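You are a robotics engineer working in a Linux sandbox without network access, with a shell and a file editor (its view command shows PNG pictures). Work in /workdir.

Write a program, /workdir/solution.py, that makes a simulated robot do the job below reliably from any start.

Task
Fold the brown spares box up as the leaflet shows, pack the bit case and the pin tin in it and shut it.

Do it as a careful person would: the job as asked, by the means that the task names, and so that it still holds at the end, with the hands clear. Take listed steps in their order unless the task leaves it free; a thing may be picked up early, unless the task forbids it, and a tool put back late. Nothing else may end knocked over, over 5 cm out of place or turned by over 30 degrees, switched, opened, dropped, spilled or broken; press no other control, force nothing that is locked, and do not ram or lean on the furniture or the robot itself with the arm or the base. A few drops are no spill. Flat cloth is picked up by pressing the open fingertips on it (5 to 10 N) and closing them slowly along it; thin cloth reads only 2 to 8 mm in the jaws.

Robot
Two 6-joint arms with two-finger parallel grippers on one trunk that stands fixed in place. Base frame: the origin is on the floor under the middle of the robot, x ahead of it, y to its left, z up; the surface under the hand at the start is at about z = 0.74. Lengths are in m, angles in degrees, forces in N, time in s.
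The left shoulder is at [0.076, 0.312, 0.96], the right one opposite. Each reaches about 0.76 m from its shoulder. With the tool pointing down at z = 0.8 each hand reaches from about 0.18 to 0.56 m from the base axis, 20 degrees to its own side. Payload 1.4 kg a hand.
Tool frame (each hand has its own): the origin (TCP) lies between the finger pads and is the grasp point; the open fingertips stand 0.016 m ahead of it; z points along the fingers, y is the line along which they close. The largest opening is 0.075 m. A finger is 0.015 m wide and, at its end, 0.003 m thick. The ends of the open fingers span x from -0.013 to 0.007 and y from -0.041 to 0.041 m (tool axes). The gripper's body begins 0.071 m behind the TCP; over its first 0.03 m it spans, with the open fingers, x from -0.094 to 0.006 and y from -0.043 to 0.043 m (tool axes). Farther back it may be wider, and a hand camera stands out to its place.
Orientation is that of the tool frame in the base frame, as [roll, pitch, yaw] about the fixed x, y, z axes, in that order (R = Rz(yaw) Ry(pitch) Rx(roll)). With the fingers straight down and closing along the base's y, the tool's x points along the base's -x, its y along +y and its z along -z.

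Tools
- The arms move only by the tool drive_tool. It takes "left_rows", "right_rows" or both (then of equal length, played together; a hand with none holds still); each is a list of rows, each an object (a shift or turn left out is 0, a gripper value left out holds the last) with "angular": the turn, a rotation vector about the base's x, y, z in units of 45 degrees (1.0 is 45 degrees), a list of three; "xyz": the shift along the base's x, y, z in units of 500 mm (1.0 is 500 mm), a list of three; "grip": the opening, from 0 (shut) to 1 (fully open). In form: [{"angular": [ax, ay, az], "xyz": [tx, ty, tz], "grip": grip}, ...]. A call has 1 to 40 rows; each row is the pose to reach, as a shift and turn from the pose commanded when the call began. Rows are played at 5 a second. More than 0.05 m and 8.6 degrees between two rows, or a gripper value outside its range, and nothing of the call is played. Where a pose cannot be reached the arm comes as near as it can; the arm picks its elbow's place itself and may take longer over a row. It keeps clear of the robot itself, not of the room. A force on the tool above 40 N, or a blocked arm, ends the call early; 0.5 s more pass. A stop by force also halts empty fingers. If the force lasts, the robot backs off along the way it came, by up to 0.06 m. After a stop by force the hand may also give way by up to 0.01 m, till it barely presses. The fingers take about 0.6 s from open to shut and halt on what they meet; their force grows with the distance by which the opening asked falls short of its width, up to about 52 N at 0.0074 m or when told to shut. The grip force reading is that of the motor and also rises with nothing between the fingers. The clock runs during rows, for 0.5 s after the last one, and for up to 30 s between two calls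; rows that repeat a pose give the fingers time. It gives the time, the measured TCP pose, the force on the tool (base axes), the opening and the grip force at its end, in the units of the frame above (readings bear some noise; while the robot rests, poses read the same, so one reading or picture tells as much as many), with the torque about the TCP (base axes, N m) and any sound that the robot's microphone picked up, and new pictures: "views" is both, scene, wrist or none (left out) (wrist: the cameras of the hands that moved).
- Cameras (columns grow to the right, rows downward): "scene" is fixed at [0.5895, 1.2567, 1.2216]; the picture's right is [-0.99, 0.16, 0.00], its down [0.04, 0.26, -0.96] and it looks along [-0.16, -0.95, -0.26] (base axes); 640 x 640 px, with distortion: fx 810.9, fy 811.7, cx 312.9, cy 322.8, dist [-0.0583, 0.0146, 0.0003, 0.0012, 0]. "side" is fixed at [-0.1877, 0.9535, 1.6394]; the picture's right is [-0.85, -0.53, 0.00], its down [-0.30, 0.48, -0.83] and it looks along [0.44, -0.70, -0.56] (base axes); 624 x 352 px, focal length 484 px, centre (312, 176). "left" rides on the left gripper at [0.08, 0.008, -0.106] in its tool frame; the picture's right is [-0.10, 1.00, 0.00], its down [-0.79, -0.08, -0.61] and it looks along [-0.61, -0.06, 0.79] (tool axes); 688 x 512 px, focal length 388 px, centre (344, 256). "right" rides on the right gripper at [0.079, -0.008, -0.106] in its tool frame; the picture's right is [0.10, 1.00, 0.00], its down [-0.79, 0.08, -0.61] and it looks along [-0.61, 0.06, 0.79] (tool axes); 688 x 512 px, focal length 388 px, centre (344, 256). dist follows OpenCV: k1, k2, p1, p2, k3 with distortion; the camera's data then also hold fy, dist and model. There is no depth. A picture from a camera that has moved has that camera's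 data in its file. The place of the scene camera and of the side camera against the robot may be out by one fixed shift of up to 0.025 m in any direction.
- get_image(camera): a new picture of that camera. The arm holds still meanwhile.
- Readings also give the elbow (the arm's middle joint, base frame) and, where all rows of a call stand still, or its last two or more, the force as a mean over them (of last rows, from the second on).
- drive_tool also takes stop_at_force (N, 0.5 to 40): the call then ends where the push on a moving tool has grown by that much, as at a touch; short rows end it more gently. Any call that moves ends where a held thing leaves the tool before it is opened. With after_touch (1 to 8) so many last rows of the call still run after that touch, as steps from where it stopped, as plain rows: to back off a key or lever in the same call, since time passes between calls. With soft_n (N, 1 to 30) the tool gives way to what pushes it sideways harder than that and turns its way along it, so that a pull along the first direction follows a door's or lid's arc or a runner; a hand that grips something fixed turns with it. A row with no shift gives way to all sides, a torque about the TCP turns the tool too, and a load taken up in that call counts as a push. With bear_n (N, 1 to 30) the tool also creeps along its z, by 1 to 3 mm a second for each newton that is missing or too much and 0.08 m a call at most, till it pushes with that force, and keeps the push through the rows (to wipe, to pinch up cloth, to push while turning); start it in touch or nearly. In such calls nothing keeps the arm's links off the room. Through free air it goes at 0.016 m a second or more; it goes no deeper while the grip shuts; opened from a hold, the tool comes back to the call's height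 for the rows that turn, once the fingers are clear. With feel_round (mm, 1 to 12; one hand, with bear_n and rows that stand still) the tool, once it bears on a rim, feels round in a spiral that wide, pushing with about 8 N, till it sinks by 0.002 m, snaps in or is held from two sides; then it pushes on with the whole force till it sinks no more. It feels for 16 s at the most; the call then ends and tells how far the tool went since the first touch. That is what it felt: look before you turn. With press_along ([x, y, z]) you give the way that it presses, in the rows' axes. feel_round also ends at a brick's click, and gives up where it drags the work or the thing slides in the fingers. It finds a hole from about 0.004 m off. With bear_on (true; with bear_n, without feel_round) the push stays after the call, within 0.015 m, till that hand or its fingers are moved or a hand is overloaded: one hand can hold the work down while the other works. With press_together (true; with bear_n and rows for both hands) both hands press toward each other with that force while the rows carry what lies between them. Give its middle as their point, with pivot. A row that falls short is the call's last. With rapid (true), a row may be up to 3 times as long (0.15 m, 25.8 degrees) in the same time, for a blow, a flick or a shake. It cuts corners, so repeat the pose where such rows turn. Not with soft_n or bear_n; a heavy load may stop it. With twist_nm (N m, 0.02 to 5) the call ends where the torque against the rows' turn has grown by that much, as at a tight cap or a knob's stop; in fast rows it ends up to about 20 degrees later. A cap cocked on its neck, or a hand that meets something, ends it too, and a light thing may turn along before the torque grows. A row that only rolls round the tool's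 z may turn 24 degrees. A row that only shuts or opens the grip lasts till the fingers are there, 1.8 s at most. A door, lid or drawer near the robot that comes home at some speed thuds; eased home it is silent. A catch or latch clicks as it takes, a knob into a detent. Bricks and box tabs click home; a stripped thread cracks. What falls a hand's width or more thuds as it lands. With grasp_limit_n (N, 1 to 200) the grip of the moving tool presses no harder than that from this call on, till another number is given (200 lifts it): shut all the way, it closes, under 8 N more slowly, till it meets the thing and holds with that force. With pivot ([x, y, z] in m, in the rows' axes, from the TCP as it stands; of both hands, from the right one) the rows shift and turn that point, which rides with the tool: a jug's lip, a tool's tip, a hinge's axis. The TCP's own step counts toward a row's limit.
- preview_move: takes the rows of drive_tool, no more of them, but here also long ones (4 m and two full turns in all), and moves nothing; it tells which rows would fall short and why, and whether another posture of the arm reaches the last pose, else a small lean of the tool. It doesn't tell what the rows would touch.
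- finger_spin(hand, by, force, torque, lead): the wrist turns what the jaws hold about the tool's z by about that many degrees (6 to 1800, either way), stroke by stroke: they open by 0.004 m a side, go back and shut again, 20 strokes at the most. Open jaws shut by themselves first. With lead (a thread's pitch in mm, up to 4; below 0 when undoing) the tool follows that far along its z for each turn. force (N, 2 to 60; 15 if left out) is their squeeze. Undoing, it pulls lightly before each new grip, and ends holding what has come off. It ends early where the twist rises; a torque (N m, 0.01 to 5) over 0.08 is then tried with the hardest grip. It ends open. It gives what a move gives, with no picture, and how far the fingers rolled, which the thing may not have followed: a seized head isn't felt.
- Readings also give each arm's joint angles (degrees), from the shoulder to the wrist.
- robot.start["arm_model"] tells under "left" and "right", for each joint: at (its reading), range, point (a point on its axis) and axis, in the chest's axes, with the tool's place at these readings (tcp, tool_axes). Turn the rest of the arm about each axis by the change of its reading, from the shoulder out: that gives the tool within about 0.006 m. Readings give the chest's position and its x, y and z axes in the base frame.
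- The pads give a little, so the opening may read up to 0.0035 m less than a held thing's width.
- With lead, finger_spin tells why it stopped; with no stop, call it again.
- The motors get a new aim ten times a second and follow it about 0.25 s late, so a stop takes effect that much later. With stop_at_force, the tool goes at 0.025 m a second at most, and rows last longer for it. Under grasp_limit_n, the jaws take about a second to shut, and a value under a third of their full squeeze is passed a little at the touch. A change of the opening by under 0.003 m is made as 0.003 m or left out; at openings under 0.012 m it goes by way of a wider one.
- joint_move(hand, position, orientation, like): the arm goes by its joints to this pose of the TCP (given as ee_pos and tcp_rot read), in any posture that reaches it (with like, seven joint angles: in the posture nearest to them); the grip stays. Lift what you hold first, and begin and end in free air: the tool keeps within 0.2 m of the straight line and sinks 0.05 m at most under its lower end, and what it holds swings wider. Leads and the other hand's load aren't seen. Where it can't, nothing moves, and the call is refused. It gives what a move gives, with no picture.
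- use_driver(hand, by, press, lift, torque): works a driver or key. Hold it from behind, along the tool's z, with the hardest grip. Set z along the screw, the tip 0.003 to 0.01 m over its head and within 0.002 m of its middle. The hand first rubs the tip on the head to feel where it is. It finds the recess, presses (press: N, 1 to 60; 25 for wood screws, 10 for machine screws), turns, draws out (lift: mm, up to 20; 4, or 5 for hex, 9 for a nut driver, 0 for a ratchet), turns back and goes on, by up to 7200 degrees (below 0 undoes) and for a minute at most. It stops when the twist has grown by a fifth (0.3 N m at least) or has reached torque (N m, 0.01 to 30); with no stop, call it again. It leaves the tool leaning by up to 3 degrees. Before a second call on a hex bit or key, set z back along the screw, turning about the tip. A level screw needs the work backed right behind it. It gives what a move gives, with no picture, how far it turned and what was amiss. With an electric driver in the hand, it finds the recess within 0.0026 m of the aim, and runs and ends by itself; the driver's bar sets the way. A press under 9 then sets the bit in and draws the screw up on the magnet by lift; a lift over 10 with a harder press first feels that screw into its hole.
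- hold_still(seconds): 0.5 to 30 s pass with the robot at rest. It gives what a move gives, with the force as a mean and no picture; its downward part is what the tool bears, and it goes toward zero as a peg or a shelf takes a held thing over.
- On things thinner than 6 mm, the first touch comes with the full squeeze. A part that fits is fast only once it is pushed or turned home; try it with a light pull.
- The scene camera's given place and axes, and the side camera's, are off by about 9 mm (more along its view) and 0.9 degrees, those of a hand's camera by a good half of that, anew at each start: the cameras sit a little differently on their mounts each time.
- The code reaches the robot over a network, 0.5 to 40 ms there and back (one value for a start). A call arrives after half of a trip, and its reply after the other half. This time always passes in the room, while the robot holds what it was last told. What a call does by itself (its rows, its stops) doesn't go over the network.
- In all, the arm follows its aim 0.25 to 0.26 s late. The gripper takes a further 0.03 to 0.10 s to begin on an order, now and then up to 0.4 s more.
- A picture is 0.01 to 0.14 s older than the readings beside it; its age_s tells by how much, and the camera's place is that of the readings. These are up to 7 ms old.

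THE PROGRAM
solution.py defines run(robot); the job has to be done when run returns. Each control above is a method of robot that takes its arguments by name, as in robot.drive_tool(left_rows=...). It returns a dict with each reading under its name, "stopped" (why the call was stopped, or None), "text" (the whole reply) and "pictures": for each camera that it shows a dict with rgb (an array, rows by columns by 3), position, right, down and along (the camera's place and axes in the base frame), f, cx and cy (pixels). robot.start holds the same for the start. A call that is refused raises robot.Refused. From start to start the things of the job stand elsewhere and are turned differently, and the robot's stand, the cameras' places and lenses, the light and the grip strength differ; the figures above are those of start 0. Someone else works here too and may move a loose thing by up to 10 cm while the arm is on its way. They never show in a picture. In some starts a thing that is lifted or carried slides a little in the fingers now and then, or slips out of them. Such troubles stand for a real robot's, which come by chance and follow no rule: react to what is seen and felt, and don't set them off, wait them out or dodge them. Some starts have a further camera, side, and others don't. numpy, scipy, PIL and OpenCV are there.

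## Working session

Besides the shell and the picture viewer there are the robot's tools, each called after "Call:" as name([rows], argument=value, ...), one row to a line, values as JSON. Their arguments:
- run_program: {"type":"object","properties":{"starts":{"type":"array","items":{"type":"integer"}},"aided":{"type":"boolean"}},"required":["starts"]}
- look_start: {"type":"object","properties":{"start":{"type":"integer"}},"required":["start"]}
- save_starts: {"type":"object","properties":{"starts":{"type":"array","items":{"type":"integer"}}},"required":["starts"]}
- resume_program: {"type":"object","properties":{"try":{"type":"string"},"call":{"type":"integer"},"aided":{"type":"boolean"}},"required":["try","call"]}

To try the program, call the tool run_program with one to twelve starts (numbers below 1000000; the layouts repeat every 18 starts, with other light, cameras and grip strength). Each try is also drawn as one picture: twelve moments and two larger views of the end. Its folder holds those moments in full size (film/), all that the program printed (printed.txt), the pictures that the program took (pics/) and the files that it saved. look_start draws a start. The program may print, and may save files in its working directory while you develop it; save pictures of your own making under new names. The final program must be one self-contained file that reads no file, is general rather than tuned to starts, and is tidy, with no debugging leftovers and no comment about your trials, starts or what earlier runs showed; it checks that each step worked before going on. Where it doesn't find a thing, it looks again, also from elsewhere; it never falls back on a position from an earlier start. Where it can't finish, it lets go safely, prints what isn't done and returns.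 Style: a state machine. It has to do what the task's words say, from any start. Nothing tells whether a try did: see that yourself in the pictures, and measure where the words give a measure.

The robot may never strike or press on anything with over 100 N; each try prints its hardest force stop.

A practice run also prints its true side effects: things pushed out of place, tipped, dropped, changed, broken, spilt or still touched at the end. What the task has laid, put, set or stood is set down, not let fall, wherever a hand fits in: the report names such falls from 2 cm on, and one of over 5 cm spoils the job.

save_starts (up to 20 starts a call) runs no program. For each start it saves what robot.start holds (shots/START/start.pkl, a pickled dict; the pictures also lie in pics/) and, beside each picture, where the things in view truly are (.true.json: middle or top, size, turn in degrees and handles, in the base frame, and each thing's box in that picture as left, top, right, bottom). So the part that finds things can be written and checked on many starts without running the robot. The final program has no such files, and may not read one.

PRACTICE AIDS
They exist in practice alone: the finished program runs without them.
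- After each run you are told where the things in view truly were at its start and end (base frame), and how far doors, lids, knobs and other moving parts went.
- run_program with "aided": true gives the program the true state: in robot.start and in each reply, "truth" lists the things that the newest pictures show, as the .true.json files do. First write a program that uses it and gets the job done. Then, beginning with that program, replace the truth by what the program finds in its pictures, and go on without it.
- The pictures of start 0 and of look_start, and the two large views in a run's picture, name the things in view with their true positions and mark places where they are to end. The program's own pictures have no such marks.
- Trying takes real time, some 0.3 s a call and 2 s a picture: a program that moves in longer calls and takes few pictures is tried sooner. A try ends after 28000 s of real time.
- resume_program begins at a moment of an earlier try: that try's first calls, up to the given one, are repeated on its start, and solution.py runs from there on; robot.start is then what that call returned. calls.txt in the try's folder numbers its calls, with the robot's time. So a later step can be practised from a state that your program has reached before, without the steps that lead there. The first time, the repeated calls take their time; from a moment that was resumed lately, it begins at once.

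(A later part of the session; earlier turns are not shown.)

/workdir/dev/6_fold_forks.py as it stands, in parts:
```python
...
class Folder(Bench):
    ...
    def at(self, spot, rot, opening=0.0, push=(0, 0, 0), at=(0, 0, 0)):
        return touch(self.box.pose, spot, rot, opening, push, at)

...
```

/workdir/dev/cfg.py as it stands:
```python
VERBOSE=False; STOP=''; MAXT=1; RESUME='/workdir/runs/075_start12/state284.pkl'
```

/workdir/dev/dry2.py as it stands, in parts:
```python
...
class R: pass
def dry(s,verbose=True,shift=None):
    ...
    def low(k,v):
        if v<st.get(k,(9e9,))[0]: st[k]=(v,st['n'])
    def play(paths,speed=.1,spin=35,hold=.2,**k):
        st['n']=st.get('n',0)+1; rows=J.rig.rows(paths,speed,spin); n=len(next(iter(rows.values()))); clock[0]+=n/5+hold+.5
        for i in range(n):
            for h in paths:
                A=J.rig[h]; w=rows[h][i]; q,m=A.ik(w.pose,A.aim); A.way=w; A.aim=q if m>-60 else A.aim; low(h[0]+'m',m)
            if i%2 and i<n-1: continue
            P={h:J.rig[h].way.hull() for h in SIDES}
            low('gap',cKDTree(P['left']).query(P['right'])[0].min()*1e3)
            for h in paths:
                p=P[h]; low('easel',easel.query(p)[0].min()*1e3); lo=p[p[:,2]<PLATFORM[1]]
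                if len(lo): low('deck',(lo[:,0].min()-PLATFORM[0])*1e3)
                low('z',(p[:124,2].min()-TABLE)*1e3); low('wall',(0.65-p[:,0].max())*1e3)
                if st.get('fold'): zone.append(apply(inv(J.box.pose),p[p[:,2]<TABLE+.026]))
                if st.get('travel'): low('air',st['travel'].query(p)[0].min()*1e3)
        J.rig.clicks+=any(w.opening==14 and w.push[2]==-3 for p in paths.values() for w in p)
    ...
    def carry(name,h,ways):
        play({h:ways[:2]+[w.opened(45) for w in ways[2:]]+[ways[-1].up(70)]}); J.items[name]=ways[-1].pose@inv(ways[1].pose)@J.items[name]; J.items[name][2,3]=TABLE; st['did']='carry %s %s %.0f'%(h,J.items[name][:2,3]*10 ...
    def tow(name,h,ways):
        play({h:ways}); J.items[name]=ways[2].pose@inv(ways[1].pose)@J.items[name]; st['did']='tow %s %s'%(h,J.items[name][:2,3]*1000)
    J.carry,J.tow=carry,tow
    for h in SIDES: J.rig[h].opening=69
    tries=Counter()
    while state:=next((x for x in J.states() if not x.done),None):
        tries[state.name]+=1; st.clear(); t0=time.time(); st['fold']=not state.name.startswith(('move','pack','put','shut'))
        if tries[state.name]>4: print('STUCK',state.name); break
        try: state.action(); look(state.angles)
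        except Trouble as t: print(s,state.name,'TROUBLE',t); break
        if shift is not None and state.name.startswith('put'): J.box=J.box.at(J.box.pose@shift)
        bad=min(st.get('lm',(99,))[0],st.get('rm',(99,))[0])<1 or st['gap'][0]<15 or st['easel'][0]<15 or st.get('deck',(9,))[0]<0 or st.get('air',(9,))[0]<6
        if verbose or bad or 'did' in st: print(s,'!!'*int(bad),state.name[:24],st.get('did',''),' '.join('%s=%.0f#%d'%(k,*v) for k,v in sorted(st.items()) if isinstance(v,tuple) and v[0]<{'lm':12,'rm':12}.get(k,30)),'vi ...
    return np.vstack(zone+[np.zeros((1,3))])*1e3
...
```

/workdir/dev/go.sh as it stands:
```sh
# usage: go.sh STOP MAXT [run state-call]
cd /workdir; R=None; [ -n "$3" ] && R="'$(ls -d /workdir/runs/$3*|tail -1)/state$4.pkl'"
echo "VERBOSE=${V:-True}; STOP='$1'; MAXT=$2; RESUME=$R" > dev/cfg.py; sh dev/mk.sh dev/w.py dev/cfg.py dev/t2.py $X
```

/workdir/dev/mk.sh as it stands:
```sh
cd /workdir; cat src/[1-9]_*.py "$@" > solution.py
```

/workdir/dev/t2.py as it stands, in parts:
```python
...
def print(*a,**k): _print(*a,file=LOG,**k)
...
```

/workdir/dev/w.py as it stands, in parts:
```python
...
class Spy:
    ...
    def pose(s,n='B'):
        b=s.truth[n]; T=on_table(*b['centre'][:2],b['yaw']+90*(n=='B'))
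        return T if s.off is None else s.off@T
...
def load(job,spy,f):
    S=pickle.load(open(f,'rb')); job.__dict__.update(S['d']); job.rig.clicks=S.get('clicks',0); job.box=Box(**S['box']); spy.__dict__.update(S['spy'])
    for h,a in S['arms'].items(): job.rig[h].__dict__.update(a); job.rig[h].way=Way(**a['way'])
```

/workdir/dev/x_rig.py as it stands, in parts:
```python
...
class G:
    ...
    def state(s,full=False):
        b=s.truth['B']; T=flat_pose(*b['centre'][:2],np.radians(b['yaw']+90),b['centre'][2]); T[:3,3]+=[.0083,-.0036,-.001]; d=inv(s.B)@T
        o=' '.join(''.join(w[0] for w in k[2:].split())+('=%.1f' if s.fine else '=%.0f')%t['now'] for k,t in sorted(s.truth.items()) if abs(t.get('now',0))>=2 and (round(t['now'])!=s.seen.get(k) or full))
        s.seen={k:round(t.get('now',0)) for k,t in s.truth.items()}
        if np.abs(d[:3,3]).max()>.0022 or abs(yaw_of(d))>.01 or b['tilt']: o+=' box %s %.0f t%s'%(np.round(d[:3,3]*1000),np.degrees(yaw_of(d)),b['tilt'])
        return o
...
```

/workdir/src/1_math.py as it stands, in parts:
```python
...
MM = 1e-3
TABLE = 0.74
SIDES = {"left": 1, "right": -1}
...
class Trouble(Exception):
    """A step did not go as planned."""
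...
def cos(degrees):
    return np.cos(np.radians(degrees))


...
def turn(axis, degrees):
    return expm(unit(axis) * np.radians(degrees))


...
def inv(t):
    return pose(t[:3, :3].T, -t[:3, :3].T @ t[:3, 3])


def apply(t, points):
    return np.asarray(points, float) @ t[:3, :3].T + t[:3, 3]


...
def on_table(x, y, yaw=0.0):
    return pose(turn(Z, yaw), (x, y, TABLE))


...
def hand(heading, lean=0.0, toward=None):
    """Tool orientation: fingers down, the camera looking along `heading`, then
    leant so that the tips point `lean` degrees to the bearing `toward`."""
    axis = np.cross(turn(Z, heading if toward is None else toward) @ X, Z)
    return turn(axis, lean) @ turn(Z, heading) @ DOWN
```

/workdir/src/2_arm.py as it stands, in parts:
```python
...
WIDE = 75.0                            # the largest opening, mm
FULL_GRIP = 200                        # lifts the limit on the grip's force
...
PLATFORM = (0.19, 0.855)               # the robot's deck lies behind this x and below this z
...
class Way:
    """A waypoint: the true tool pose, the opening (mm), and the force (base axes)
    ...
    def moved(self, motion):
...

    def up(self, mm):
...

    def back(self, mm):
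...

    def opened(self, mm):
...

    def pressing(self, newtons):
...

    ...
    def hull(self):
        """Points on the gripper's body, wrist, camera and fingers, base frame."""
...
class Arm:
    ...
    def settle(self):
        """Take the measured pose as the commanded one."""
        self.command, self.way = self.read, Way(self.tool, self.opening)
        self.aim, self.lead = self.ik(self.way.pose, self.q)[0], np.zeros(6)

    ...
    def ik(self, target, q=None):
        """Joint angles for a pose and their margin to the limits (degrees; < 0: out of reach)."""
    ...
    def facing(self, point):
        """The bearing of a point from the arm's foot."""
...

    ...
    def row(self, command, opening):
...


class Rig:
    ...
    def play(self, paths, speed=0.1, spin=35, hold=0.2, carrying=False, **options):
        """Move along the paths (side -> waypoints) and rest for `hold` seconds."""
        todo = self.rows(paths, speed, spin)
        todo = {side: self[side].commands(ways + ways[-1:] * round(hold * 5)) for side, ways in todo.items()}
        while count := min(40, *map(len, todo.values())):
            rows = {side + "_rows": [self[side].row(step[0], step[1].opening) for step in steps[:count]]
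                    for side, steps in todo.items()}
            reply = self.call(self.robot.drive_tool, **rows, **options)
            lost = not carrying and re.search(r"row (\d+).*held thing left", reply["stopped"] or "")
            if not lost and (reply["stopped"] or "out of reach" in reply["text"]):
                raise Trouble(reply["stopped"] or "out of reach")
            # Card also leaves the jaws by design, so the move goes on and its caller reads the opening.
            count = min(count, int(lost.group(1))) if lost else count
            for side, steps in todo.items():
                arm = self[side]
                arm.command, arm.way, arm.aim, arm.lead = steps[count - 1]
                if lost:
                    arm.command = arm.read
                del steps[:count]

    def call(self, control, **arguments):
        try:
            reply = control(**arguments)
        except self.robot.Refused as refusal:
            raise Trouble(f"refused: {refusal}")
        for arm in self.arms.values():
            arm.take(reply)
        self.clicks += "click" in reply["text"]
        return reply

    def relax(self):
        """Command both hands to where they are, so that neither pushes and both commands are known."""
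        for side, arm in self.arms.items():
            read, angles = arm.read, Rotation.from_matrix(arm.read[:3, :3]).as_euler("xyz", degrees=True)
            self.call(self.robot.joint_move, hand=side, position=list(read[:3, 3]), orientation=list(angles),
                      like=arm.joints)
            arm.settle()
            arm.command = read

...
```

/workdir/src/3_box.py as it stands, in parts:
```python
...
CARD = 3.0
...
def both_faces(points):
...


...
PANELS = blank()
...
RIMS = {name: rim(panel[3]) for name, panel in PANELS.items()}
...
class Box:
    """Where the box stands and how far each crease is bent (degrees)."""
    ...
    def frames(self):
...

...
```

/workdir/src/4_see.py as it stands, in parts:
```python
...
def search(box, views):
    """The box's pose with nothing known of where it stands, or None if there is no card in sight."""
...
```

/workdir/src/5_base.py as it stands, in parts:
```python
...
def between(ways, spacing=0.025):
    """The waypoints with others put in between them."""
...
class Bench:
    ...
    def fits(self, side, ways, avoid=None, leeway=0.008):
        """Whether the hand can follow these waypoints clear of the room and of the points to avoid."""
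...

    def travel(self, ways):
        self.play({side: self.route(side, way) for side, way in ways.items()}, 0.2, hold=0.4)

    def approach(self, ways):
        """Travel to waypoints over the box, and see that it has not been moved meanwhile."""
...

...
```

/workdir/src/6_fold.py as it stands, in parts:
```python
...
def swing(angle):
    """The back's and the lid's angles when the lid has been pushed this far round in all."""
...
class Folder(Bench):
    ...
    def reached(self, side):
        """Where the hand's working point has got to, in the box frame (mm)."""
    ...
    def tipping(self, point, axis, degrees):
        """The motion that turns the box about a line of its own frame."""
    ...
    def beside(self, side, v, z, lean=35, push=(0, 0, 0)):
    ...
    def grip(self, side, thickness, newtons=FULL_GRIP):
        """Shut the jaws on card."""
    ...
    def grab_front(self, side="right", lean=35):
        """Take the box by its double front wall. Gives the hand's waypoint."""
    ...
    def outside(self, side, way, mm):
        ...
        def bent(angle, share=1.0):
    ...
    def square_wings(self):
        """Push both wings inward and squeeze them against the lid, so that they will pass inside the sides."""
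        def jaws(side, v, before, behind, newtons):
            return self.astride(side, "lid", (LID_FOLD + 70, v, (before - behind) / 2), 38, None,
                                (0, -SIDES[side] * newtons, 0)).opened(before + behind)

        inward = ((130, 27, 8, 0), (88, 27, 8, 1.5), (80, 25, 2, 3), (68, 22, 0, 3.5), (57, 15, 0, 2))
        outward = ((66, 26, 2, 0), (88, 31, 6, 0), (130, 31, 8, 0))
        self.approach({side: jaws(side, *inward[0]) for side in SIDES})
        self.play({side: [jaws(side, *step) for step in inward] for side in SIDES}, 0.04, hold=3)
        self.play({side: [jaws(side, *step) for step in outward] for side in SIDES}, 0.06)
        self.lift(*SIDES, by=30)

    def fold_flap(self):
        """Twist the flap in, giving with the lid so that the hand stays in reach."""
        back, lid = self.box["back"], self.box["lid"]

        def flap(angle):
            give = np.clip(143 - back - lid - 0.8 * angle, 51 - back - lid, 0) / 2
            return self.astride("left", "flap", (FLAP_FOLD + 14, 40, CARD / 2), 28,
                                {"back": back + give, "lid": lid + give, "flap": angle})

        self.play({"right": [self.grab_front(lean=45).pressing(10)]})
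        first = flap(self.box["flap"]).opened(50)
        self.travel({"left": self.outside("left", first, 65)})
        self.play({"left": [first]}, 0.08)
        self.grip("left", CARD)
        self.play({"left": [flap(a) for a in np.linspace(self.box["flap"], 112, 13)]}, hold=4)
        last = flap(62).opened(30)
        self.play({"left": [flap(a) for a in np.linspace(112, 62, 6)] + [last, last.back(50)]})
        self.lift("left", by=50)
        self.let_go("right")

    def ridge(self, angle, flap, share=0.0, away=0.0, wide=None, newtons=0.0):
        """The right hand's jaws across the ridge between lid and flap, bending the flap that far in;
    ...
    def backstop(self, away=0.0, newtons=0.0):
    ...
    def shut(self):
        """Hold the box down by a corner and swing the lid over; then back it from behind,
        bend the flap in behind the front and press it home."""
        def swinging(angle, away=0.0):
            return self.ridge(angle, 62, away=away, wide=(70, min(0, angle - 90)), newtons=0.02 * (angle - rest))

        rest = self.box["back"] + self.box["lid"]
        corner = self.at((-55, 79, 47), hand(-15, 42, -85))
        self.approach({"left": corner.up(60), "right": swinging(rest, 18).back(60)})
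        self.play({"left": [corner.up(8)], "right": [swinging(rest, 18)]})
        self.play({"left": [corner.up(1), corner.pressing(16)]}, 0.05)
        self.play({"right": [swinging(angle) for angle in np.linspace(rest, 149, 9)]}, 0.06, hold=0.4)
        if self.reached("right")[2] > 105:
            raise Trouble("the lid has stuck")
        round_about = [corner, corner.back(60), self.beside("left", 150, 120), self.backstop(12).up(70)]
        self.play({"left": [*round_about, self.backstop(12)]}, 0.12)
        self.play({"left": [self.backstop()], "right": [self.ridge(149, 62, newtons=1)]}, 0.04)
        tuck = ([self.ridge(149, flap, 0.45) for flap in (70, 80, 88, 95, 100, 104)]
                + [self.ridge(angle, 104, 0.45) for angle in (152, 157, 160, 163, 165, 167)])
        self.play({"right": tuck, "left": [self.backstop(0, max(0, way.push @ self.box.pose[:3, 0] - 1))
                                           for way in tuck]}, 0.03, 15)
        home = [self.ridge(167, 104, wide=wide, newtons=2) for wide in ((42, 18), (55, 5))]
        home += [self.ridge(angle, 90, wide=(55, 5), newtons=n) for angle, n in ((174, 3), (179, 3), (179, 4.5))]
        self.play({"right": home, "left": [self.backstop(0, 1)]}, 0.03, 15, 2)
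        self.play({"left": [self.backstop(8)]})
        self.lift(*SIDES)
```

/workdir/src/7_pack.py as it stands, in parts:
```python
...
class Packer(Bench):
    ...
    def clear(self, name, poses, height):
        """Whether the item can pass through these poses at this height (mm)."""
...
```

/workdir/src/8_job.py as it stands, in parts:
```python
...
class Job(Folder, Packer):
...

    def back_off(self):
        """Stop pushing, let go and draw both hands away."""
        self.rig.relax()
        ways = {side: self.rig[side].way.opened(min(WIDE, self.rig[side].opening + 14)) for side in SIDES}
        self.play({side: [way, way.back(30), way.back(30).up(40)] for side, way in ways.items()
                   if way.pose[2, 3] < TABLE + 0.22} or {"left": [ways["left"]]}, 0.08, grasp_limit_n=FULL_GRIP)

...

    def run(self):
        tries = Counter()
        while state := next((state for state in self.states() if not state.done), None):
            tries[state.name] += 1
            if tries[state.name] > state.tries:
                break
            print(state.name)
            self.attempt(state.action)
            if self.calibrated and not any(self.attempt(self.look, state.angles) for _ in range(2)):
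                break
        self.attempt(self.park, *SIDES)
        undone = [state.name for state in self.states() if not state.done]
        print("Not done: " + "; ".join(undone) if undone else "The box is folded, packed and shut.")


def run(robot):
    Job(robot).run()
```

```bash
cd /workdir; cat > /tmp/a.py <<'E'
import sys; sys.argv=['x','q']
exec(open('/workdir/dev/dry2.py').read())
r=R(); r.start=pickle.load(open('/workdir/shots/12/start.pkl','rb')); J=Job(r)
ang={'front':90,'top':80,'inner':100,'flap':62}
for s in SIDES: ang.update({s+' side':89,s+' front ear':90,s+' back ear':90,s+' wing':92})
def dense(box,names=None):
    P=[]
    for n,f in box.frames().items():
        if names and n not in names: continue
        o=np.array(PANELS[n][3],np.float32); g=np.array(list(product(np.arange(o[:,0].min(),o[:,0].max(),3),np.arange(o[:,1].min(),o[:,1].max(),3))))
        g=[p for p in g if cv2.pointPolygonTest(o,tuple(map(float,p)),False)>=0]; P+= [apply(f,both_faces(g)),apply(f,RIMS[n][0])]
    return cKDTree(np.vstack(P))
def fine(w):
    P=list(product(np.linspace(-94,6,21),np.linspace(-43,43,18),(-71,-101)))
    for b in np.linspace(0,87,30):
        t=3+min(.38*b,25); P+=[(x,e*(w.opening/2+y),16-b) for e in(1,-1) for y in(0,t/2,t) for x in np.linspace(-9-min(.7*b,45),5,9)]
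    return np.vstack([apply(w.pose,np.array(P)*MM),w.hull()])
def deck(w):
    p=w.hull(); return np.maximum(p[:,0]-PLATFORM[0],p[:,2]-PLATFORM[1]).min()*1e3
if __name__=='__main__':
  for where in (on_table(.335,.085,7),on_table(.323,.084,5)):
    J.box=Box(where).bent(ang); LID=['lid','flap','left wing','right wing']
    trees={a:dense(J.box.bent(swing(a)),LID) for a in (130,140,149)}
    for hd,ln,tw in product((-15,-40,-65),(32,42),(-85,-105,-125)):
        c=J.at((-55,79,47),hand(hd,ln,tw)); print(hd,ln,tw,'m',round(J.rig['left'].ik(c.pose)[1]),'deck',round(deck(c)),[round(t.query(fine(c))[0].min()*1e3) for t in trees.values()],round(cKDTree(c.hull()).query(J.ridge(149,62,wide=(70,0)).hull())[0].min()*1e3))
    for l in(-17,-8,0,8):
        w=J.ridge(73,62,away=18,wide=(70,l)); print(l,[round(J.rig['right'].ik(x.pose)[1]) for x in (w,w.back(30),w.back(60))])
E
python3 /tmp/a.py
```

```text
-15 32 -85 m 29 deck -2 [3, 1, 1] 63
-15 32 -105 m 40 deck 15 [0, 1, 0] 63
-15 32 -125 m 50 deck 33 [1, 0, 1] 58
-15 42 -85 m 25 deck -20 [14, 6, 1] 82
-15 42 -105 m 41 deck 1 [1, 1, 1] 80
-15 42 -125 m 45 deck 24 [1, 1, 0] 73
-40 32 -85 m 28 deck -8 [3, 2, 1] 35
-40 32 -105 m 40 deck 8 [1, 1, 0] 36
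-40 32 -125 m 50 deck 26 [0, 1, 0] 26
-40 42 -85 m 23 deck -21 [12, 5, 1] 54
-40 42 -105 m 39 deck 0 [2, 1, 1] 54
-40 42 -125 m 45 deck 26 [1, 1, 0] 43
-65 32 -85 m 26 deck 4 [4, 1, 0] 27
-65 32 -105 m 37 deck 23 [0, 1, 0] 25
-65 32 -125 m 50 deck 41 [0, 1, 0] 21
-65 42 -85 m 21 deck 2 [13, 7, 1] 46
-65 42 -105 m 36 deck 24 [1, 0, 1] 45
-65 42 -125 m 45 deck 46 [0, 0, 0] 34
-17 [-90, -90, -90]
-8 [-90, -90, -90]
0 [31, 27, 22]
8 [47, 43, 40]
-15 32 -85 m 28 deck -2 [3, 1, 1] 63
-15 32 -105 m 39 deck 15 [0, 1, 0] 63
-15 32 -125 m 49 deck 33 [1, 0, 1] 58
-15 42 -85 m 24 deck -20 [14, 6, 1] 82
-15 42 -105 m 40 deck 1 [1, 1, 1] 80
-15 42 -125 m 44 deck 24 [1, 1, 0] 73
-40 32 -85 m 27 deck -8 [3, 2, 1] 35
-40 32 -105 m 38 deck 8 [1, 1, 0] 36
-40 32 -125 m 49 deck 26 [0, 1, 0] 26
-40 42 -85 m 23 deck -27 [12, 5, 1] 54
-40 42 -105 m 38 deck -6 [2, 1, 1] 54
-40 42 -125 m 44 deck 20 [1, 1, 0] 43
-65 32 -85 m 25 deck 2 [4, 1, 0] 27
-65 32 -105 m 36 deck 18 [0, 1, 0] 25
-65 32 -125 m 48 deck 35 [0, 1, 0] 21
-65 42 -85 m 20 deck -2 [13, 7, 1] 46
-65 42 -105 m 35 deck 19 [1, 0, 1] 45
-65 42 -125 m 45 deck 41 [0, 0, 0] 34
-17 [-90, -90, -90]
-8 [18, 12, -90]
0 [36, 32, 28]
8 [50, 47, 43]
```

```bash
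cd /workdir; cat > /tmp/b.py <<'E'
__name__='x'; exec(open('/tmp/a.py').read())
J.box=Box(on_table(.323,.084,5)).bent(ang); LID=['lid','flap','left wing','right wing']
trees={a:dense(J.box.bent(swing(a)),LID) for a in (128,134,140,149)}
for hd,ln,tw in product((-65,-80,-95),(42,50),(-80,-88,-96)):
    c=J.at((-56,80,47),hand(hd,ln,tw)); print(hd,ln,tw,'m',round(J.rig['left'].ik(c.pose)[1]),'deck',round(deck(c)),'z',round(c.hull()[:124,2].min()*1e3-740),[round(t.query(fine(c))[0].min()*1e3) for t in trees.values()],round(cKDTree(c.hull()).query(J.ridge(140,62,wide=(70,0)).hull())[0].min()*1e3))
t=dense(J.box.bent(swing(73)))
for away,w in product((18,26,32),(70,75)):
    x=J.ridge(73,62,away=away,wide=(w,0)); print(away,w,[round(t.query(fine(y))[0].min()*1e3) for y in (x,x.back(20),x.back(40),x.back(60),x.back(80))],J.rig['right'].ik(x.back(70).pose)[1].round())
E
python3 /tmp/b.py
```

```text
-65 42 -80 m 16 deck -9 z 61 [20, 16, 10, 3] 52
-65 42 -88 m 22 deck 0 z 63 [13, 10, 6, 1] 54
-65 42 -96 m 28 deck 10 z 66 [7, 4, 2, 0] 54
-65 50 -80 m 12 deck -10 z 41 [23, 18, 14, 9] 66
-65 50 -88 m 19 deck 0 z 43 [17, 13, 9, 5] 66
-65 50 -96 m 27 deck 10 z 46 [11, 7, 5, 1] 66
-80 42 -80 m 14 deck 12 z 62 [17, 13, 9, 4] 54
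-80 42 -88 m 19 deck 18 z 61 [15, 11, 7, 1] 57
-80 42 -96 m 26 deck 28 z 61 [12, 7, 1, 0] 56
-80 50 -80 m 10 deck 4 z 41 [27, 22, 17, 10] 71
-80 50 -88 m 17 deck 16 z 41 [23, 19, 14, 5] 70
-80 50 -96 m 25 deck 28 z 41 [16, 12, 8, 2] 69
-95 42 -80 m 11 deck 8 z 61 [19, 12, 8, 3] 59
-95 42 -88 m 17 deck 18 z 61 [14, 9, 6, 2] 61
-95 42 -96 m 23 deck 28 z 61 [10, 6, 3, 1] 59
-95 50 -80 m 7 deck 5 z 41 [28, 21, 16, 9] 70
-95 50 -88 m 14 deck 16 z 41 [24, 19, 14, 8] 72
-95 50 -96 m 22 deck 28 z 41 [20, 15, 11, 4] 73
18 70 [11, 11, 12, 24, 36] 26.0
18 75 [11, 11, 12, 24, 36] 26.0
26 70 [18, 18, 19, 24, 28] 24.0
26 75 [18, 18, 19, 27, 33] 25.0
32 70 [16, 19, 19, 19, 22] 23.0
32 75 [16, 24, 24, 24, 27] 24.0
```

```bash
cd /workdir; grep -n "wt=\|iw=\|click" runs/075*/log.txt | cut -c1-190; grep -h "wall top turns" runs/0[4-7]*/*.txt 2>/dev/null | head -3; python3 - <<'E'
import pickle,glob
S=pickle.load(open(glob.glob('/workdir/runs/076*/state329.pkl')[0],'rb'))
for k in ('B wall top','B inner wall','B','bit case','B inside','B lid'): print(k,S['spy']['truth'].get(k))
print(list(S['spy']['truth']))
E
```

```text
34:  #177 l [-75.2  80.6  54.3] F[-4  4 -3] w74.9/0 fw=92 lfe=100 ls=79 rfe=99 wt=3 box[0 1 -0]
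39:roll the front over until its tabs click
44:  #192 l [-63.6  36.8  76.4] F[-1  1 -1] w0.0/40 fw=88 iw=2 lfe=89 rfe=89 box[0 -1 -0] t1
45:  #193 l [-49.5  37.8  81.5] F[-2  1  0] w49.5/0 fw=91 iw=8 lfe=92 rfe=93 wt=9 box[2 -0 -1]
46:  #194 l [-25.1  38.9  57.1] F[0 0 6] w49.9/1 iw=26 lfe=99 ls=80 rfe=100 wt=47 box[2 -0 -1]
47:  #195 l [-58.8  37.2  23.8] F[0 0 6] w32.8/1 iw=44 lfe=94 ls=88 rfe=94 wt=84 box[2 -0 -1]
48:  #196 l [-60.1  36.   21.2] F[2 1 9] w8.6/54 iw=110 lfe=90 rfe=90 wt=70 box[2 -0 -1]
49:  #200 r [-56.9 -56.4  44.7] F[-1 -1 19] w0.0/41 wt=72 box[2 -0 -0] t1
50:  #201 >> None ['heard: click, click']
51:  #201 l [-63.4  37.2  13.3] F[1 1 0] w13.7/1 iw=98 wt=81 box[1 1 -0]
56:  #210 iw=100 box[-4 -0 -0]
65:  #227 wt=78 box[-6 -0 1]
71:  #235 iw=102 box[-4 1 -1]
99:  #280 wt=76 box[-2 0 1]
B wall top {'name': 'brown spares box wall top', 'centre': [0.269, 0.083, 0.785], 'moves': 'turns', 'axis': [-0.13, 0.99, 0.0], 'pivot': [0.266, 0.083, 0.784], 'now': 75.9, 'shut_open': [90.0, 0.0]}
B inner wall {'name': 'brown spares box inner wall', 'centre': [0.273, 0.084, 0.765], 'handles': [[0.273, 0.084, 0.752]], 'moves': 'turns', 'axis': [-0.13, 0.99, 0.0], 'pivot': [0.272, 0.084, 0.786], 'now': 102.8, 'shut_open': [90.0, 0.0]}
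B {'name': 'brown spares box', 'centre': [0.327, 0.091, 0.741], 'size': [0.183, 0.123, 0.003], 'yaw': -82.0, 'tilt': 0, 'foot_top_z': [0.74, 0.743]}
bit case {'name': 'bit case', 'centre': [0.332, 0.055, 0.752], 'size': [0.074, 0.046, 0.018], 'yaw': -172.0, 'tilt': 0, 'foot_top_z': [0.743, 0.761]}
B inside {'name': 'brown spares box inside', 'top': [0.329, 0.091, 0.743], 'size': [0.156, 0.086], 'yaw': -82.0}
B lid {'name': 'brown spares box lid', 'centre': [0.436, 0.105, 0.824], 'moves': 'turns', 'axis': [0.13, -0.99, 0.0], 'pivot': [0.42, 0.103, 0.769], 'now': 32.9, 'shut_open': [90.0, 0.0]}
['B', 'bit case', 'B inside', 'pin tin', 'box leaflet', 'B left side', 'B left back ear', 'B left front ear', 'B left lid wing', 'B back wall', 'B front wall', 'B lid', 'B wall top', 'B inner wall', 'B lid flap', 'B right side', 'B right back ear', 'B right front ear', 'B right lid wing']
```

```bash
cd /workdir; python3 - <<'E'
p='src/6_fold.py'; s=open(p).read()
a=s.index("        def swinging(angle"); b=s.index("        tuck = (")
s=s[:a]+'''        def swinging(angle, away=0.0):
            return self.ridge(angle, 62, away=away, wide=(72, 0), newtons=0.02 * (angle - rest))

        rest = self.box["back"] + self.box["lid"]
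        first = swinging(rest, 16 + 45 * cos(rest))
        corner = self.at((-58, 78, 47), hand(-80, 48, -86), 4, at=(6, 0, 0))
        self.approach({"left": corner.up(60), "right": first.back(70)})
        self.play({"left": [corner.up(8)], "right": [first]})
        self.play({"left": [corner.up(1), corner.pressing(15)]}, 0.05)
        self.play({"right": [swinging(angle) for angle in np.linspace(rest, 138, 9)]}, 0.06, hold=0.4)
        if self.reached("right")[2] > 118:
            raise Trouble("the lid has stuck")
        self.play({"left": [corner, corner.up(5).back(50)], "right": [swinging(138), swinging(142)]})
        self.play({"left": [self.beside("left", 150, 120), self.backstop(14).up(70), self.backstop(14)],
                   "right": [swinging(149)]}, 0.12)
        self.play({"left": [self.backstop()], "right": [self.ridge(149, 62, newtons=1)]}, 0.04)
'''+s[b:]
open(p,'w').write(s)
E
python3 dev/dry2.py v 12 | tail -2 | cut -c1-200;  cat > /tmp/b.py <<'E'
__name__='x'; exec(open('/tmp/a.py').read())
J.box=Box(on_table(.323,.084,5)).bent(ang)
t=dense(J.box.bent(swing(146)))
corner = J.at((-58, 78, 47), hand(-80, 48, -86), 4, at=(6, 0, 0))
W=between([corner.up(5).back(50),J.beside("left", 150, 120), J.backstop(14).up(70), J.backstop(14)])
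R_=cKDTree(fine(J.ridge(147,62,wide=(72,0))))
print([round(t.query(fine(w))[0].min()*1e3) for w in W]); print([round(R_.query(fine(w))[0].min()*1e3) for w in W])
for a in (110,118,125,138,149): print(a,apply(inv(J.box.pose)@J.ridge(a,62,wide=(72,0)).pose,J.ridge(a,62,wide=(72,0)).point)*1e3)
E
python3 /tmp/b.py
```

```text
12  shut the lid  air=22#1 deck=3#6 gap=30#12 vias 1 t568 cpu0.4
[[204.0, 217.0], [175.0, 224.0], [-101.0, 203.0], [-123.0, 79.0], [-97.0, -133.0], [-10.0, -174.0], [89.0, -151.0], [107.0, -118.0], [204.0, 182.0]]
[33, 32, 33, 37, 45, 55, 63, 48, 36, 32, 35, 39, 44, 48, 52, 33, 13, 8]
[76, 76, 81, 89, 106, 122, 130, 111, 93, 78, 66, 60, 55, 54, 55, 54, 60, 68]
110 [ 51.8  -5.  125.9]
118 [ 36.9  -5.  122.5]
125 [ 24.4  -5.  117.9]
138 [  3.3  -5.  105.9]
149 [-11.4  -5.   92.6]
```

```bash
cd /workdir; sed -i 's/if self.reached("right")\[2\] > 118:/if self.reached("right")[0] > 18:/' src/6_fold.py; ls runs/075*/state*; V=True sh dev/go.sh '' 1 075 267
```

```text
runs/075_start12/state126.pkl
runs/075_start12/state145.pkl
runs/075_start12/state164.pkl
runs/075_start12/state182.pkl
runs/075_start12/state206.pkl
runs/075_start12/state216.pkl
runs/075_start12/state231.pkl
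runs/075_start12/state248.pkl
runs/075_start12/state267.pkl
runs/075_start12/state284.pkl
```

Call:
resume_program(try="075_start12", call=267, aided=true)

```text
start 12: the program ran to its end; ended at 582 s after 28 calls; force stops 0; side effects: spares front is still touched; spares inner is still touched; picture: runs/077_start12/film.png
truly, at the start (base frame, m): brown spares box middle [0.295, 0.058, 0.741], turned -96.0 degrees; bit case middle [0.466, -0.145, 0.749], turned 157.0 degrees; brown spares box inside top [0.297, 0.058, 0.743], turned -96.0 degrees; pin tin middle [0.35, 0.321, 0.749], turned 86.0 degrees; box leaflet middle [0.427, -0.424, 0.873], turned -83.0 degrees; brown spares box left side middle [0.307, 0.17, 0.741], turned to 0.0 degrees (shut 90.0, open 0.0); brown spares box left back ear middle [0.389, 0.162, 0.741], turned to 0.0 degrees (shut 90.0, open 0.0); brown spares box left front ear middle [0.222, 0.179, 0.741], turned to -0.0 degrees (shut 90.0, open 0.0); brown spares box left lid wing middle [0.469, 0.143, 0.741], turned to 0.0 degrees (shut 90.0, open 0.0); brown spares box back wall middle [0.378, 0.049, 0.741], turned to -0.0 degrees (shut 90.0, open 0.0); brown spares box front wall middle [0.212, 0.066, 0.741], turned to -0.0 degrees (shut 90.0, open 0.0); brown spares box lid middle [0.456, 0.041, 0.741], turned to -0.0 degrees (shut 90.0, open 0.0); brown spares box wall top middle [0.188, 0.069, 0.741], turned to -0.0 degrees (shut 90.0, open 0.0); brown spares box inner wall middle [0.163, 0.072, 0.741], turned to 0.0 degrees (shut 90.0, open 0.0); brown spares box lid flap middle [0.529, 0.034, 0.741], turned to 0.0 degrees (shut 90.0, open 0.0); brown spares box right side middle [0.284, -0.055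, 0.741], turned to 0.0 degrees (shut 90.0, open 0.0)
truly, at the end (base frame, m): brown spares box middle [0.337, 0.093, 0.742], turned -82.0 degrees; bit case middle [0.466, -0.145, 0.749], turned 157.0 degrees; brown spares box inside top [0.338, 0.093, 0.743], turned -82.0 degrees; pin tin middle [0.341, 0.376, 0.749], turned 15.0 degrees; brown spares box right front ear middle [0.288, 0.02, 0.764], turned to 89.6 degrees (shut 90.0, open 0.0); brown spares box inner wall middle [0.282, 0.085, 0.765], turned to 104.3 degrees (shut 90.0, open 0.0); brown spares box front wall middle [0.276, 0.084, 0.764], turned to 89.7 degrees (shut 90.0, open 0.0); brown spares box wall top middle [0.279, 0.084, 0.786], turned to 76.0 degrees (shut 90.0, open 0.0); brown spares box right side middle [0.35, 0.002, 0.763], turned to 88.5 degrees (shut 90.0, open 0.0); brown spares box left lid wing middle [0.422, 0.193, 0.83], turned to 87.1 degrees (shut 90.0, open 0.0); brown spares box lid flap middle [0.472, 0.112, 0.892], turned to -2.7 degrees (shut 90.0, open 0.0); brown spares box right back ear middle [0.404, 0.034, 0.764], turned to 90.7 degrees (shut 90.0, open 0.0); brown spares box left front ear middle [0.27, 0.149, 0.764], turned to 89.6 degrees (shut 90.0, open 0.0); brown spares box lid middle [0.449, 0.108, 0.822], turned to 33.6 degrees (shut 90.0, open 0.0); brown spares box back wall middle [0.415, 0.104, 0.755], turned to 38.4 degrees (shut 90.0, open 0.0); brown spares box left side middle [0.324, 0.184, 0.764], turned to 88.5 degrees (shut 90.0, open 0.0)
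truly, parts that move: brown spares box left side turns from 90 (shut) to 0 (open) degrees: 0 at the start, 0 to 92.1 on the way, 88.5 at the end; brown spares box left back ear turns from 90 (shut) to 0 (open) degrees: 0 at the start, -1.3 to 160.1 on the way, 89.6 at the end; brown spares box left front ear turns from 90 (shut) to 0 (open) degrees: -0 at the start, -1.3 to 149.8 on the way, 89.6 at the end; brown spares box left lid wing turns from 90 (shut) to 0 (open) degrees: 0 at the start, -0.4 to 151.1 on the way, 87.1 at the end; brown spares box back wall turns from 90 (shut) to 0 (open) degrees: -0 at the start, -0.5 to 55.8 on the way, 38.4 at the end; brown spares box front wall turns from 90 (shut) to 0 (open) degrees: -0 at the start, -0 to 92.2 on the way, 89.7 at the end; brown spares box lid turns from 90 (shut) to 0 (open) degrees: -0 at the start, -0.2 to 67.6 on the way, 33.6 at the end; brown spares box wall top turns from 90 (shut) to 0 (open) degrees: -0 at the start, -0 to 83.6 on the way, 76 at the end
calls 295 real 57 troubles 1   #295 l [130.6 106.  148.7] F[1 0 1] w49.5/0 r [-57.4 -51.1  25.1] F[ 0  0 -1] w8.6/35  box[-0 1 0]
```

```bash
cd /workdir; cat $(ls -d runs/*|tail -1)/log.txt | cut -c1-170
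```

```text
== #267 t=542 real=0 bc [ 455.8 -153.1] err[ 2.4 -1.5] -2 pt [345.6 370.2] err[-1.4  1.6] -0
set the wings square
  #268 l [104.3 132.4  99.3] F[0 0 0] w35.1/0 r [ 106.9 -129.5  101.6] F[-2  0  0] w35.5/0 l=33 box[-2 -1 1]
  #270 l [107.2  59.3  99.3] F[-1  2  1] w14.8/2 r [109.6 -58.3 101.3] F[ 0 -2  0] w14.8/2 bw=37 llw=151 l=37 lf=-3 rlw=160 box[-3 -8 1]
  #271 l [103.  131.2 101.1] F[-1 -1  0] w39.8/0 r [ 103.1 -130.7   97.1] F[2 0 0] w37.4/0 llw=87 l=34 rlw=90 box[-2 -19 1]
  #272 l [101.8 132.1 129.7] F[0 0 0] w39.8/0 r [ 104.9 -130.9  128. ] F[0 0 0] w37.4/0  box[-2 -19 1]
   refine 338 1.0
  #275 t=556 saw [326.5  65.3] 6.3 box[-1 0 0] back=39/38 lid=33/34 lw=93/87 rw=94/90 
== #275 t=556 real=22 bc [ 456.8 -151.3] err[ 2.2 -3.5] -1 pt [345.6 370.2] err[-1.4  1.6] -0
put the box in place
  #276 r [-57.4 -50.   84.8] F[1 0 1] w34.7/0  box[-1 0 0]
  #278 r [-58.2 -51.6  26.5] F[0 0 0] w34.7/0  box[-1 0 0]
  #279 r [-58.9 -52.9  24.2] F[-1 -1  1] w9.0/36  box[-2 -1 0]
  #280 r [-48.6 -33.6  24.2] F[-1 -1  1] w9.0/35  box[10 18 0]
  #281 r [-58.  -49.7  25.8] F[-1  0 -1] w34.7/0 wt=76 box[-1 0 -1]
  #282 r [-59.3 -49.2  95.5] F[0 0 0] w34.7/0  box[-1 0 -1]
   refine 314 0.96
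  #285 t=570 saw [335.8  84.9] 6.1 box[-2 0 0]  
== #285 t=570 real=39 bc [ 456.7 -151.7] err[ 2.2 -3.1] -2 pt [345.6 370.2] err[-1.4  1.6] -0
fold the flap in
  #286 r [-56.7 -50.5  85.7] F[0 1 1] w35.1/0  box[-2 0 0]
  #288 r [-57.6 -51.4  25.2] F[1 0 0] w35.1/0  box[-2 0 0]
  #289 r [-58.5 -51.4  24.7] F[-1  0  0] w8.6/36 iw=104 box[-2 0 0]
  #290 r [-59.8 -52.6  22.1] F[0 0 9] w8.6/36  box[-2 0 0]
  #291 >> None ['left hand out of reach, approached as far as the arm can: row 5 (row 5: joint 4 at its end (1 is at the shoulder); short by 0.003 m and 1.0 degrees)']
  #291 l [130.4 106.  150. ] F[2 0 0] w49.5/0  box[-2 0 0]
  trouble: out of reach
  #293 l [130.7 106.2 149. ] F[1 0 0] w49.5/0 r [-57.4 -51.2  25. ] F[0 0 1] w8.6/36  box[-0 1 0]
  #295 l [130.6 106.  148.7] F[1 0 1] w49.5/0 r [-57.4 -51.1  25.1] F[ 0  0 -1] w8.6/35  box[-0 1 0]
```

```bash
cd /workdir; python3 - <<'E'
p='src/6_fold.py'; s=open(p).read()
s=s.replace('''(68, 22, 0, 3.5), (57, 15, 0, 2))
        outward = ((66, 26, 2, 0), (88, 31, 6, 0), (130, 31, 8, 0))
''','''(68, 22, 0, 3.5), (54, 13, 0, 2))
        outward = ((54, 25, 0, 0), (54, 42, 0, 0), (54, 50, 7, 0), (130, 50, 7, 0))
''')
s=s.replace('''        self.play({"right": [self.grab_front(lean=45).pressing(10)]})
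        first = flap(self.box["flap"]).opened(50)
        self.travel({"left": self.outside("left", first, 65)})
        self.play({"left": [first]}, 0.08)
        self.grip("left", CARD)
        self.play({"left": [flap(a) for a in np.linspace(self.box["flap"], 112, 13)]}, hold=4)
''','''        front, tilt = self.grab_front(lean=45), self.tipping((-63, 0, 0), Y, -12)
        self.play({"right": [front.moved(tilt).pressing(3)]})
        first = flap(self.box["flap"]).moved(tilt).opened(50)
        self.travel({"left": self.outside("left", first, 65)})
        self.play({"left": [first]}, 0.08)
        self.grip("left", CARD)
        angles = np.linspace(self.box["flap"] + 18, 112, 11)
        self.play({"left": [flap(a) for a in angles], "right": [front.pressing(10)]}, hold=4)
''')
s=s.replace('"""Twist the flap in, giving with the lid so that the hand stays in reach."""','"""Tilt the box until the flap is in reach, and twist that in, giving with the lid."""')
open(p,'w').write(s)

p='src/2_arm.py'; s=open(p).read()
s=s.replace('''            if not lost and (reply["stopped"] or "out of reach" in reply["text"]):
                raise Trouble(reply["stopped"] or "out of reach")
''','''            if reply["stopped"] and not lost:
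                raise Trouble(reply["stopped"])
            self.note_shortfall(reply["text"])
''')
s=s.replace('''    def call(self, control''','''    def note_shortfall(self, text):
        """Rows may fall a little short; the hand's command is then to be taken anew."""
        for side, report in re.findall(r"(left|right) hand out of reach(.*)", text):
            misses = np.array(re.findall(r"short by ([\\d.]+) m and ([\\d.]+)", report), float)
            if not len(misses) or (misses > (0.008, 5)).any():
                raise Trouble(f"the {side} hand fell short")
            self[side].adrift = True

    def call(self, control''')
s=s.replace('''    def relax(self):
        """Command both hands to where they are, so that neither pushes and both commands are known."""
        for side, arm in self.arms.items():
''','''    def relax(self, *sides):
        """Command the hands to where they are, so that they don't push and their commands are known."""
        for side in sides:
            arm = self[side]
''')
s=s.replace("self.command, self.way = self.read, Way(self.tool, self.opening)","self.command, self.way, self.adrift = self.read, Way(self.tool, self.opening), False")
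open(p,'w').write(s)

p='src/5_base.py'; s=open(p).read()
s=s.replace('''    def travel(self, ways):
''','''    def travel(self, ways):
        self.rig.relax(*(side for side in ways if self.rig[side].adrift))
''')
open(p,'w').write(s)
p='src/7_pack.py'; s=open(p).read()
s=s.replace("self.rig.relax()","self.rig.relax(side)")
open(p,'w').write(s)
p='src/8_job.py'; s=open(p).read()
a=s.index("    def back_off"); b=s.index("    def run(self)")
s=s[:a]+'''    def back_off(self, side):
        """Stop pushing, let go and draw the hand away."""
        self.rig.relax(side)
        arm = self.rig[side]
        way = arm.way.opened(min(WIDE, arm.opening + 16))
        self.play({side: [way]}, hold=0.6, grasp_limit_n=FULL_GRIP)
        homeward = way.moved(pose(p=turn(Z, arm.facing(way.pose[:3, 3])) @ X * -0.03))
        for path in ([way.back(35), way.back(35).up(40)], [way.back(35)], [way.up(50)], [homeward.up(35)]):
            if way.pose[2, 3] < TABLE + 0.22 and self.fits(side, path, leeway=0):
                return self.play({side: path}, 0.08)

    def attempt(self, action, *arguments):
        """Run an action. Gives whether it went through; if not, the hands are left free."""
        try:
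            action(*arguments)
            return True
        except Trouble as trouble:
            print("  trouble:", trouble)
        for side in SIDES:
            with suppress(Trouble):
                self.back_off(side)
        return False

'''+s[b:]
open(p,'w').write(s)
p='dev/w.py'; s=open(p).read()
s=s.replace("job.rig[h].way=Way(**a['way'])","job.rig[h].way=Way(**a['way']); job.rig[h].adrift=False")
open(p,'w').write(s)
E
grep -rh "out of reach" runs/*/log.txt runs/*/printed.txt | grep -o "[a-z]* hand out of reach.*" | sed 's/[0-9.]\+/N/g' | cut -c1-330| sort | uniq -c | sort -rn | head -12
cat > /tmp/c.py <<'E'
import sys; sys.argv=['x','q']
src=open('/workdir/dev/dry2.py').read().replace("or st['gap'][0]<15 or st['easel'][0]<15 or st.get('deck',(9,))[0]<0 or st.get('air',(9,))[0]<6","or st['gap'][0]<8 or st.get('deck',(9,))[0]<-8 or st.get('air',(9,))[0]<4").replace("if verbose or bad or 'did' in st","if bad").replace("[0])<1 or","[0])<4 or")
exec(src)
for sh in ((13,0,0),(-13,0,0),(0,13,0),(0,-13,0),(9,-9,3.5),(9,9,-3.5),(-9,9,3.5),(-9,-9,-3.5),(-9,-9,3.5),(-9,9,-3.5)):
    print('--',sh); dry(0,False,pose(turn(Z,sh[2]),(sh[0]*MM,sh[1]*MM,0)))
E
python3 /tmp/c.py | cut -c1-130
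```

```text
      9 left hand out of reach, approached as far as the arm can: row N (row N: the arm would meet the robot's body; short by N m and N degrees)"]
      8 left hand out of reach, approached as far as the arm can: row N (row N: the arm would meet the other arm; short by N m and N degrees)']
      4 right hand out of reach, approached as far as the arm can: row N (row N: the arm would meet the robot's body; short by N m and N degrees)"]
      3 left hand out of reach, approached as far as the arm can: row N (row N: joint N at its end (N is at the shoulder); short by N m and N degrees)']
      1 right hand out of reach, approached as far as the arm can: row N (row N: the arm would meet the other arm; short by N m and N degrees)']
      1 right hand out of reach, approached as far as the arm can: row N (row N: joint N at its end (N is at the shoulder); short by N m and N degrees)']
      1 left hand out of reach, approached as far as the arm can: row N (row N: joint N at its end (N is at the shoulder); short by N m and N degrees)
-- (13, 0, 0)
0 !! fold the front up  deck=21#2 lm=4#12 z=26#12 vias 0 t265 cpu0.3
-- (-13, 0, 0)
0 !! fold the left ears in  deck=-11#12 vias 0 t174 cpu0.3
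0 !! fold the right ears in  deck=-11#12 vias 0 t226 cpu0.3
0 !! roll the front over unti  air=29#6 deck=-19#7 gap=26#20 vias 0 t308 cpu0.3
0 !! crease the lid  air=22#14 deck=-18#4 vias 0 t378 cpu0.2
0 !! fold the flap in  deck=19#4 lm=1#8 z=28#4 vias 0 t469 cpu0.2
0 !! shut the lid  air=22#1 deck=-10#6 gap=30#12 vias 1 t556 cpu0.3
-- (0, 13, 0)
0 !! fold the flap in  deck=30#4 lm=1#8 z=28#4 vias 0 t470 cpu0.2
-- (0, -13, 0)
-- (9, -9, 3.5)
0 !! fold the wings in  air=21#1 rm=-90#2 vias 2 t425 cpu0.5
0 !! set the wings square  air=22#1 rm=-90#2 vias 0 t439 cpu0.2
-- (9, 9, -3.5)
0 !! fold the front up  deck=27#5 lm=-3#12 z=26#12 vias 0 t264 cpu0.3
-- (-9, 9, 3.5)
0 !! fold the left ears in  deck=-10#12 vias 0 t174 cpu0.3
0 !! fold the front up  deck=-13#2 z=26#12 vias 0 t264 cpu0.3
0 !! roll the front over unti  air=29#6 deck=-18#7 gap=26#20 vias 0 t307 cpu0.3
0 !! crease the lid  air=22#14 deck=-12#4 vias 0 t377 cpu0.2
0 !! fold the flap in  deck=28#4 lm=-0#8 z=28#4 vias 0 t469 cpu0.2
0 !! shut the lid  air=16#1 deck=-21#6 gap=13#12 lm=11#3 vias 0 t554 cpu0.3
-- (-9, -9, -3.5)
0 !! fold the right ears in  deck=-10#12 vias 0 t226 cpu0.3
0 !! fold the front up  deck=9#5 lm=4#12 z=26#12 vias 0 t264 cpu0.3
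0 !! roll the front over unti  air=29#6 deck=-12#7 gap=27#20 vias 0 t307 cpu0.3
0 !! crease the lid  air=22#14 deck=-16#4 vias 0 t377 cpu0.2
0 !! fold the flap in  deck=18#4 lm=3#8 z=28#4 vias 0 t468 cpu0.2
-- (-9, -9, 3.5)
0 !! fold the left ears in  deck=-10#12 vias 0 t174 cpu0.4
0 !! fold the front up  deck=-13#2 z=26#12 vias 0 t264 cpu0.3
0 !! roll the front over unti  air=29#6 deck=-18#7 gap=26#20 vias 0 t307 cpu0.3
0 !! crease the lid  air=22#14 deck=-9#4 vias 0 t377 cpu0.2
0 !! fold the flap in  deck=30#4 lm=2#8 z=28#4 vias 0 t469 cpu0.2
0 !! shut the lid  air=16#1 deck=-19#6 gap=13#12 lm=11#3 vias 0 t554 cpu0.3
-- (-9, 9, -3.5)
0 !! fold the right ears in  deck=-10#12 vias 0 t226 cpu0.3
0 !! fold the front up  deck=9#5 lm=1#12 z=26#12 vias 0 t264 cpu0.3
0 !! roll the front over unti  air=29#6 deck=-12#7 gap=27#20 vias 0 t307 cpu0.3
0 !! crease the lid  air=22#14 deck=-19#4 lm=11#14 vias 0 t377 cpu0.2
0 !! fold the flap in  deck=16#4 lm=1#8 z=28#4 vias 0 t468 cpu0.2
```

```bash
cd /workdir; cat > /tmp/c.py <<'E'
import sys; sys.argv=['x','q']
KEY={}
src=open('/workdir/dev/dry2.py').read().replace("                if len(lo): low(","                if len(lo) and lo[:,0].min()<KEY.get((st['name'],h,st['n']),(.215,))[0]: KEY[st['name'],h,st['n']]=(lo[:,0].min(),J.rig[h].way.pose.tolist())\n                if len(lo): low(").replace("st.clear();","st.clear(); st['name']=state.name;")
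exec(src); dry(0,False)
best={}
for (n,h,i),v in KEY.items():
    if v[0]<best.get((n,h),(9,))[0]: best[n,h]=(v[0],v[1],i)
L=[(n[:22],h,v[2],round(v[0]*1e3-190),v[1]) for (n,h),v in best.items()]
for l in L: print(l[:4])
open('/workdir/dev/prev.py','w').write('KEYS='+repr(L)+'''
def run(robot):
    J=Job(robot)
    for n,h,i,d,T in KEYS:
        T=np.array(T); A=J.rig[h]; sh=list(range(12,-45,-3))
        W=[pose(hand(0,20),(.35,SIDES[h]*.3,1.0)),pose(p=(.04,0,.08))@T,pose(p=(.03,0,0))@T]+[pose(p=(x*MM,0,0))@T for x in sh]
        rows=[A.row(w,30) for w in W]
        t=robot.preview_move(**{h+'_rows':rows})['text']
        m=re.search(r'rows? (\\d+)',t)
        print(n,h,i,'deck',d,'first short at',sh[int(m.group(1))-4] if m and int(m.group(1))>3 else None,t[:130].replace('\\n',' '))
''')
E
python3 /tmp/c.py | cut -c1-130; sh dev/mk.sh dev/prev.py
```

```text
0  move the pin tin out of  carry left [350. 370.] 14  vias 0 t14 cpu0.2
0 !! roll the front over unti  air=29#6 deck=-6#7 gap=26#20 vias 0 t308 cpu0.3
0 !! crease the lid  air=22#14 deck=-5#4 vias 0 t378 cpu0.2
0  pack the bit case tow right [ 350. -110.] deck=4#3 wall=-55#2 vias 0 t486 cpu0.9
0  pack the bit case carry right [339.3  50.3] -173 deck=27#3 vias 0 t502 cpu0.3
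0  pack the pin tin carry left [330.5 121.7] 7 deck=17#3 vias 0 t519 cpu0.3
('put the box in place', 'right', 2, 19)
('fold the left ears in', 'left', 12, 2)
('fold the right ears in', 'right', 12, 2)
('fold the front up', 'left', 2, 8)
('roll the front over un', 'left', 7, -6)
('crease the lid', 'right', 4, -5)
('pack the bit case', 'right', 3, 4)
('pack the pin tin', 'left', 3, 17)
('shut the lid', 'left', 6, 3)
('shut the lid', 'right', 8, 6)
```

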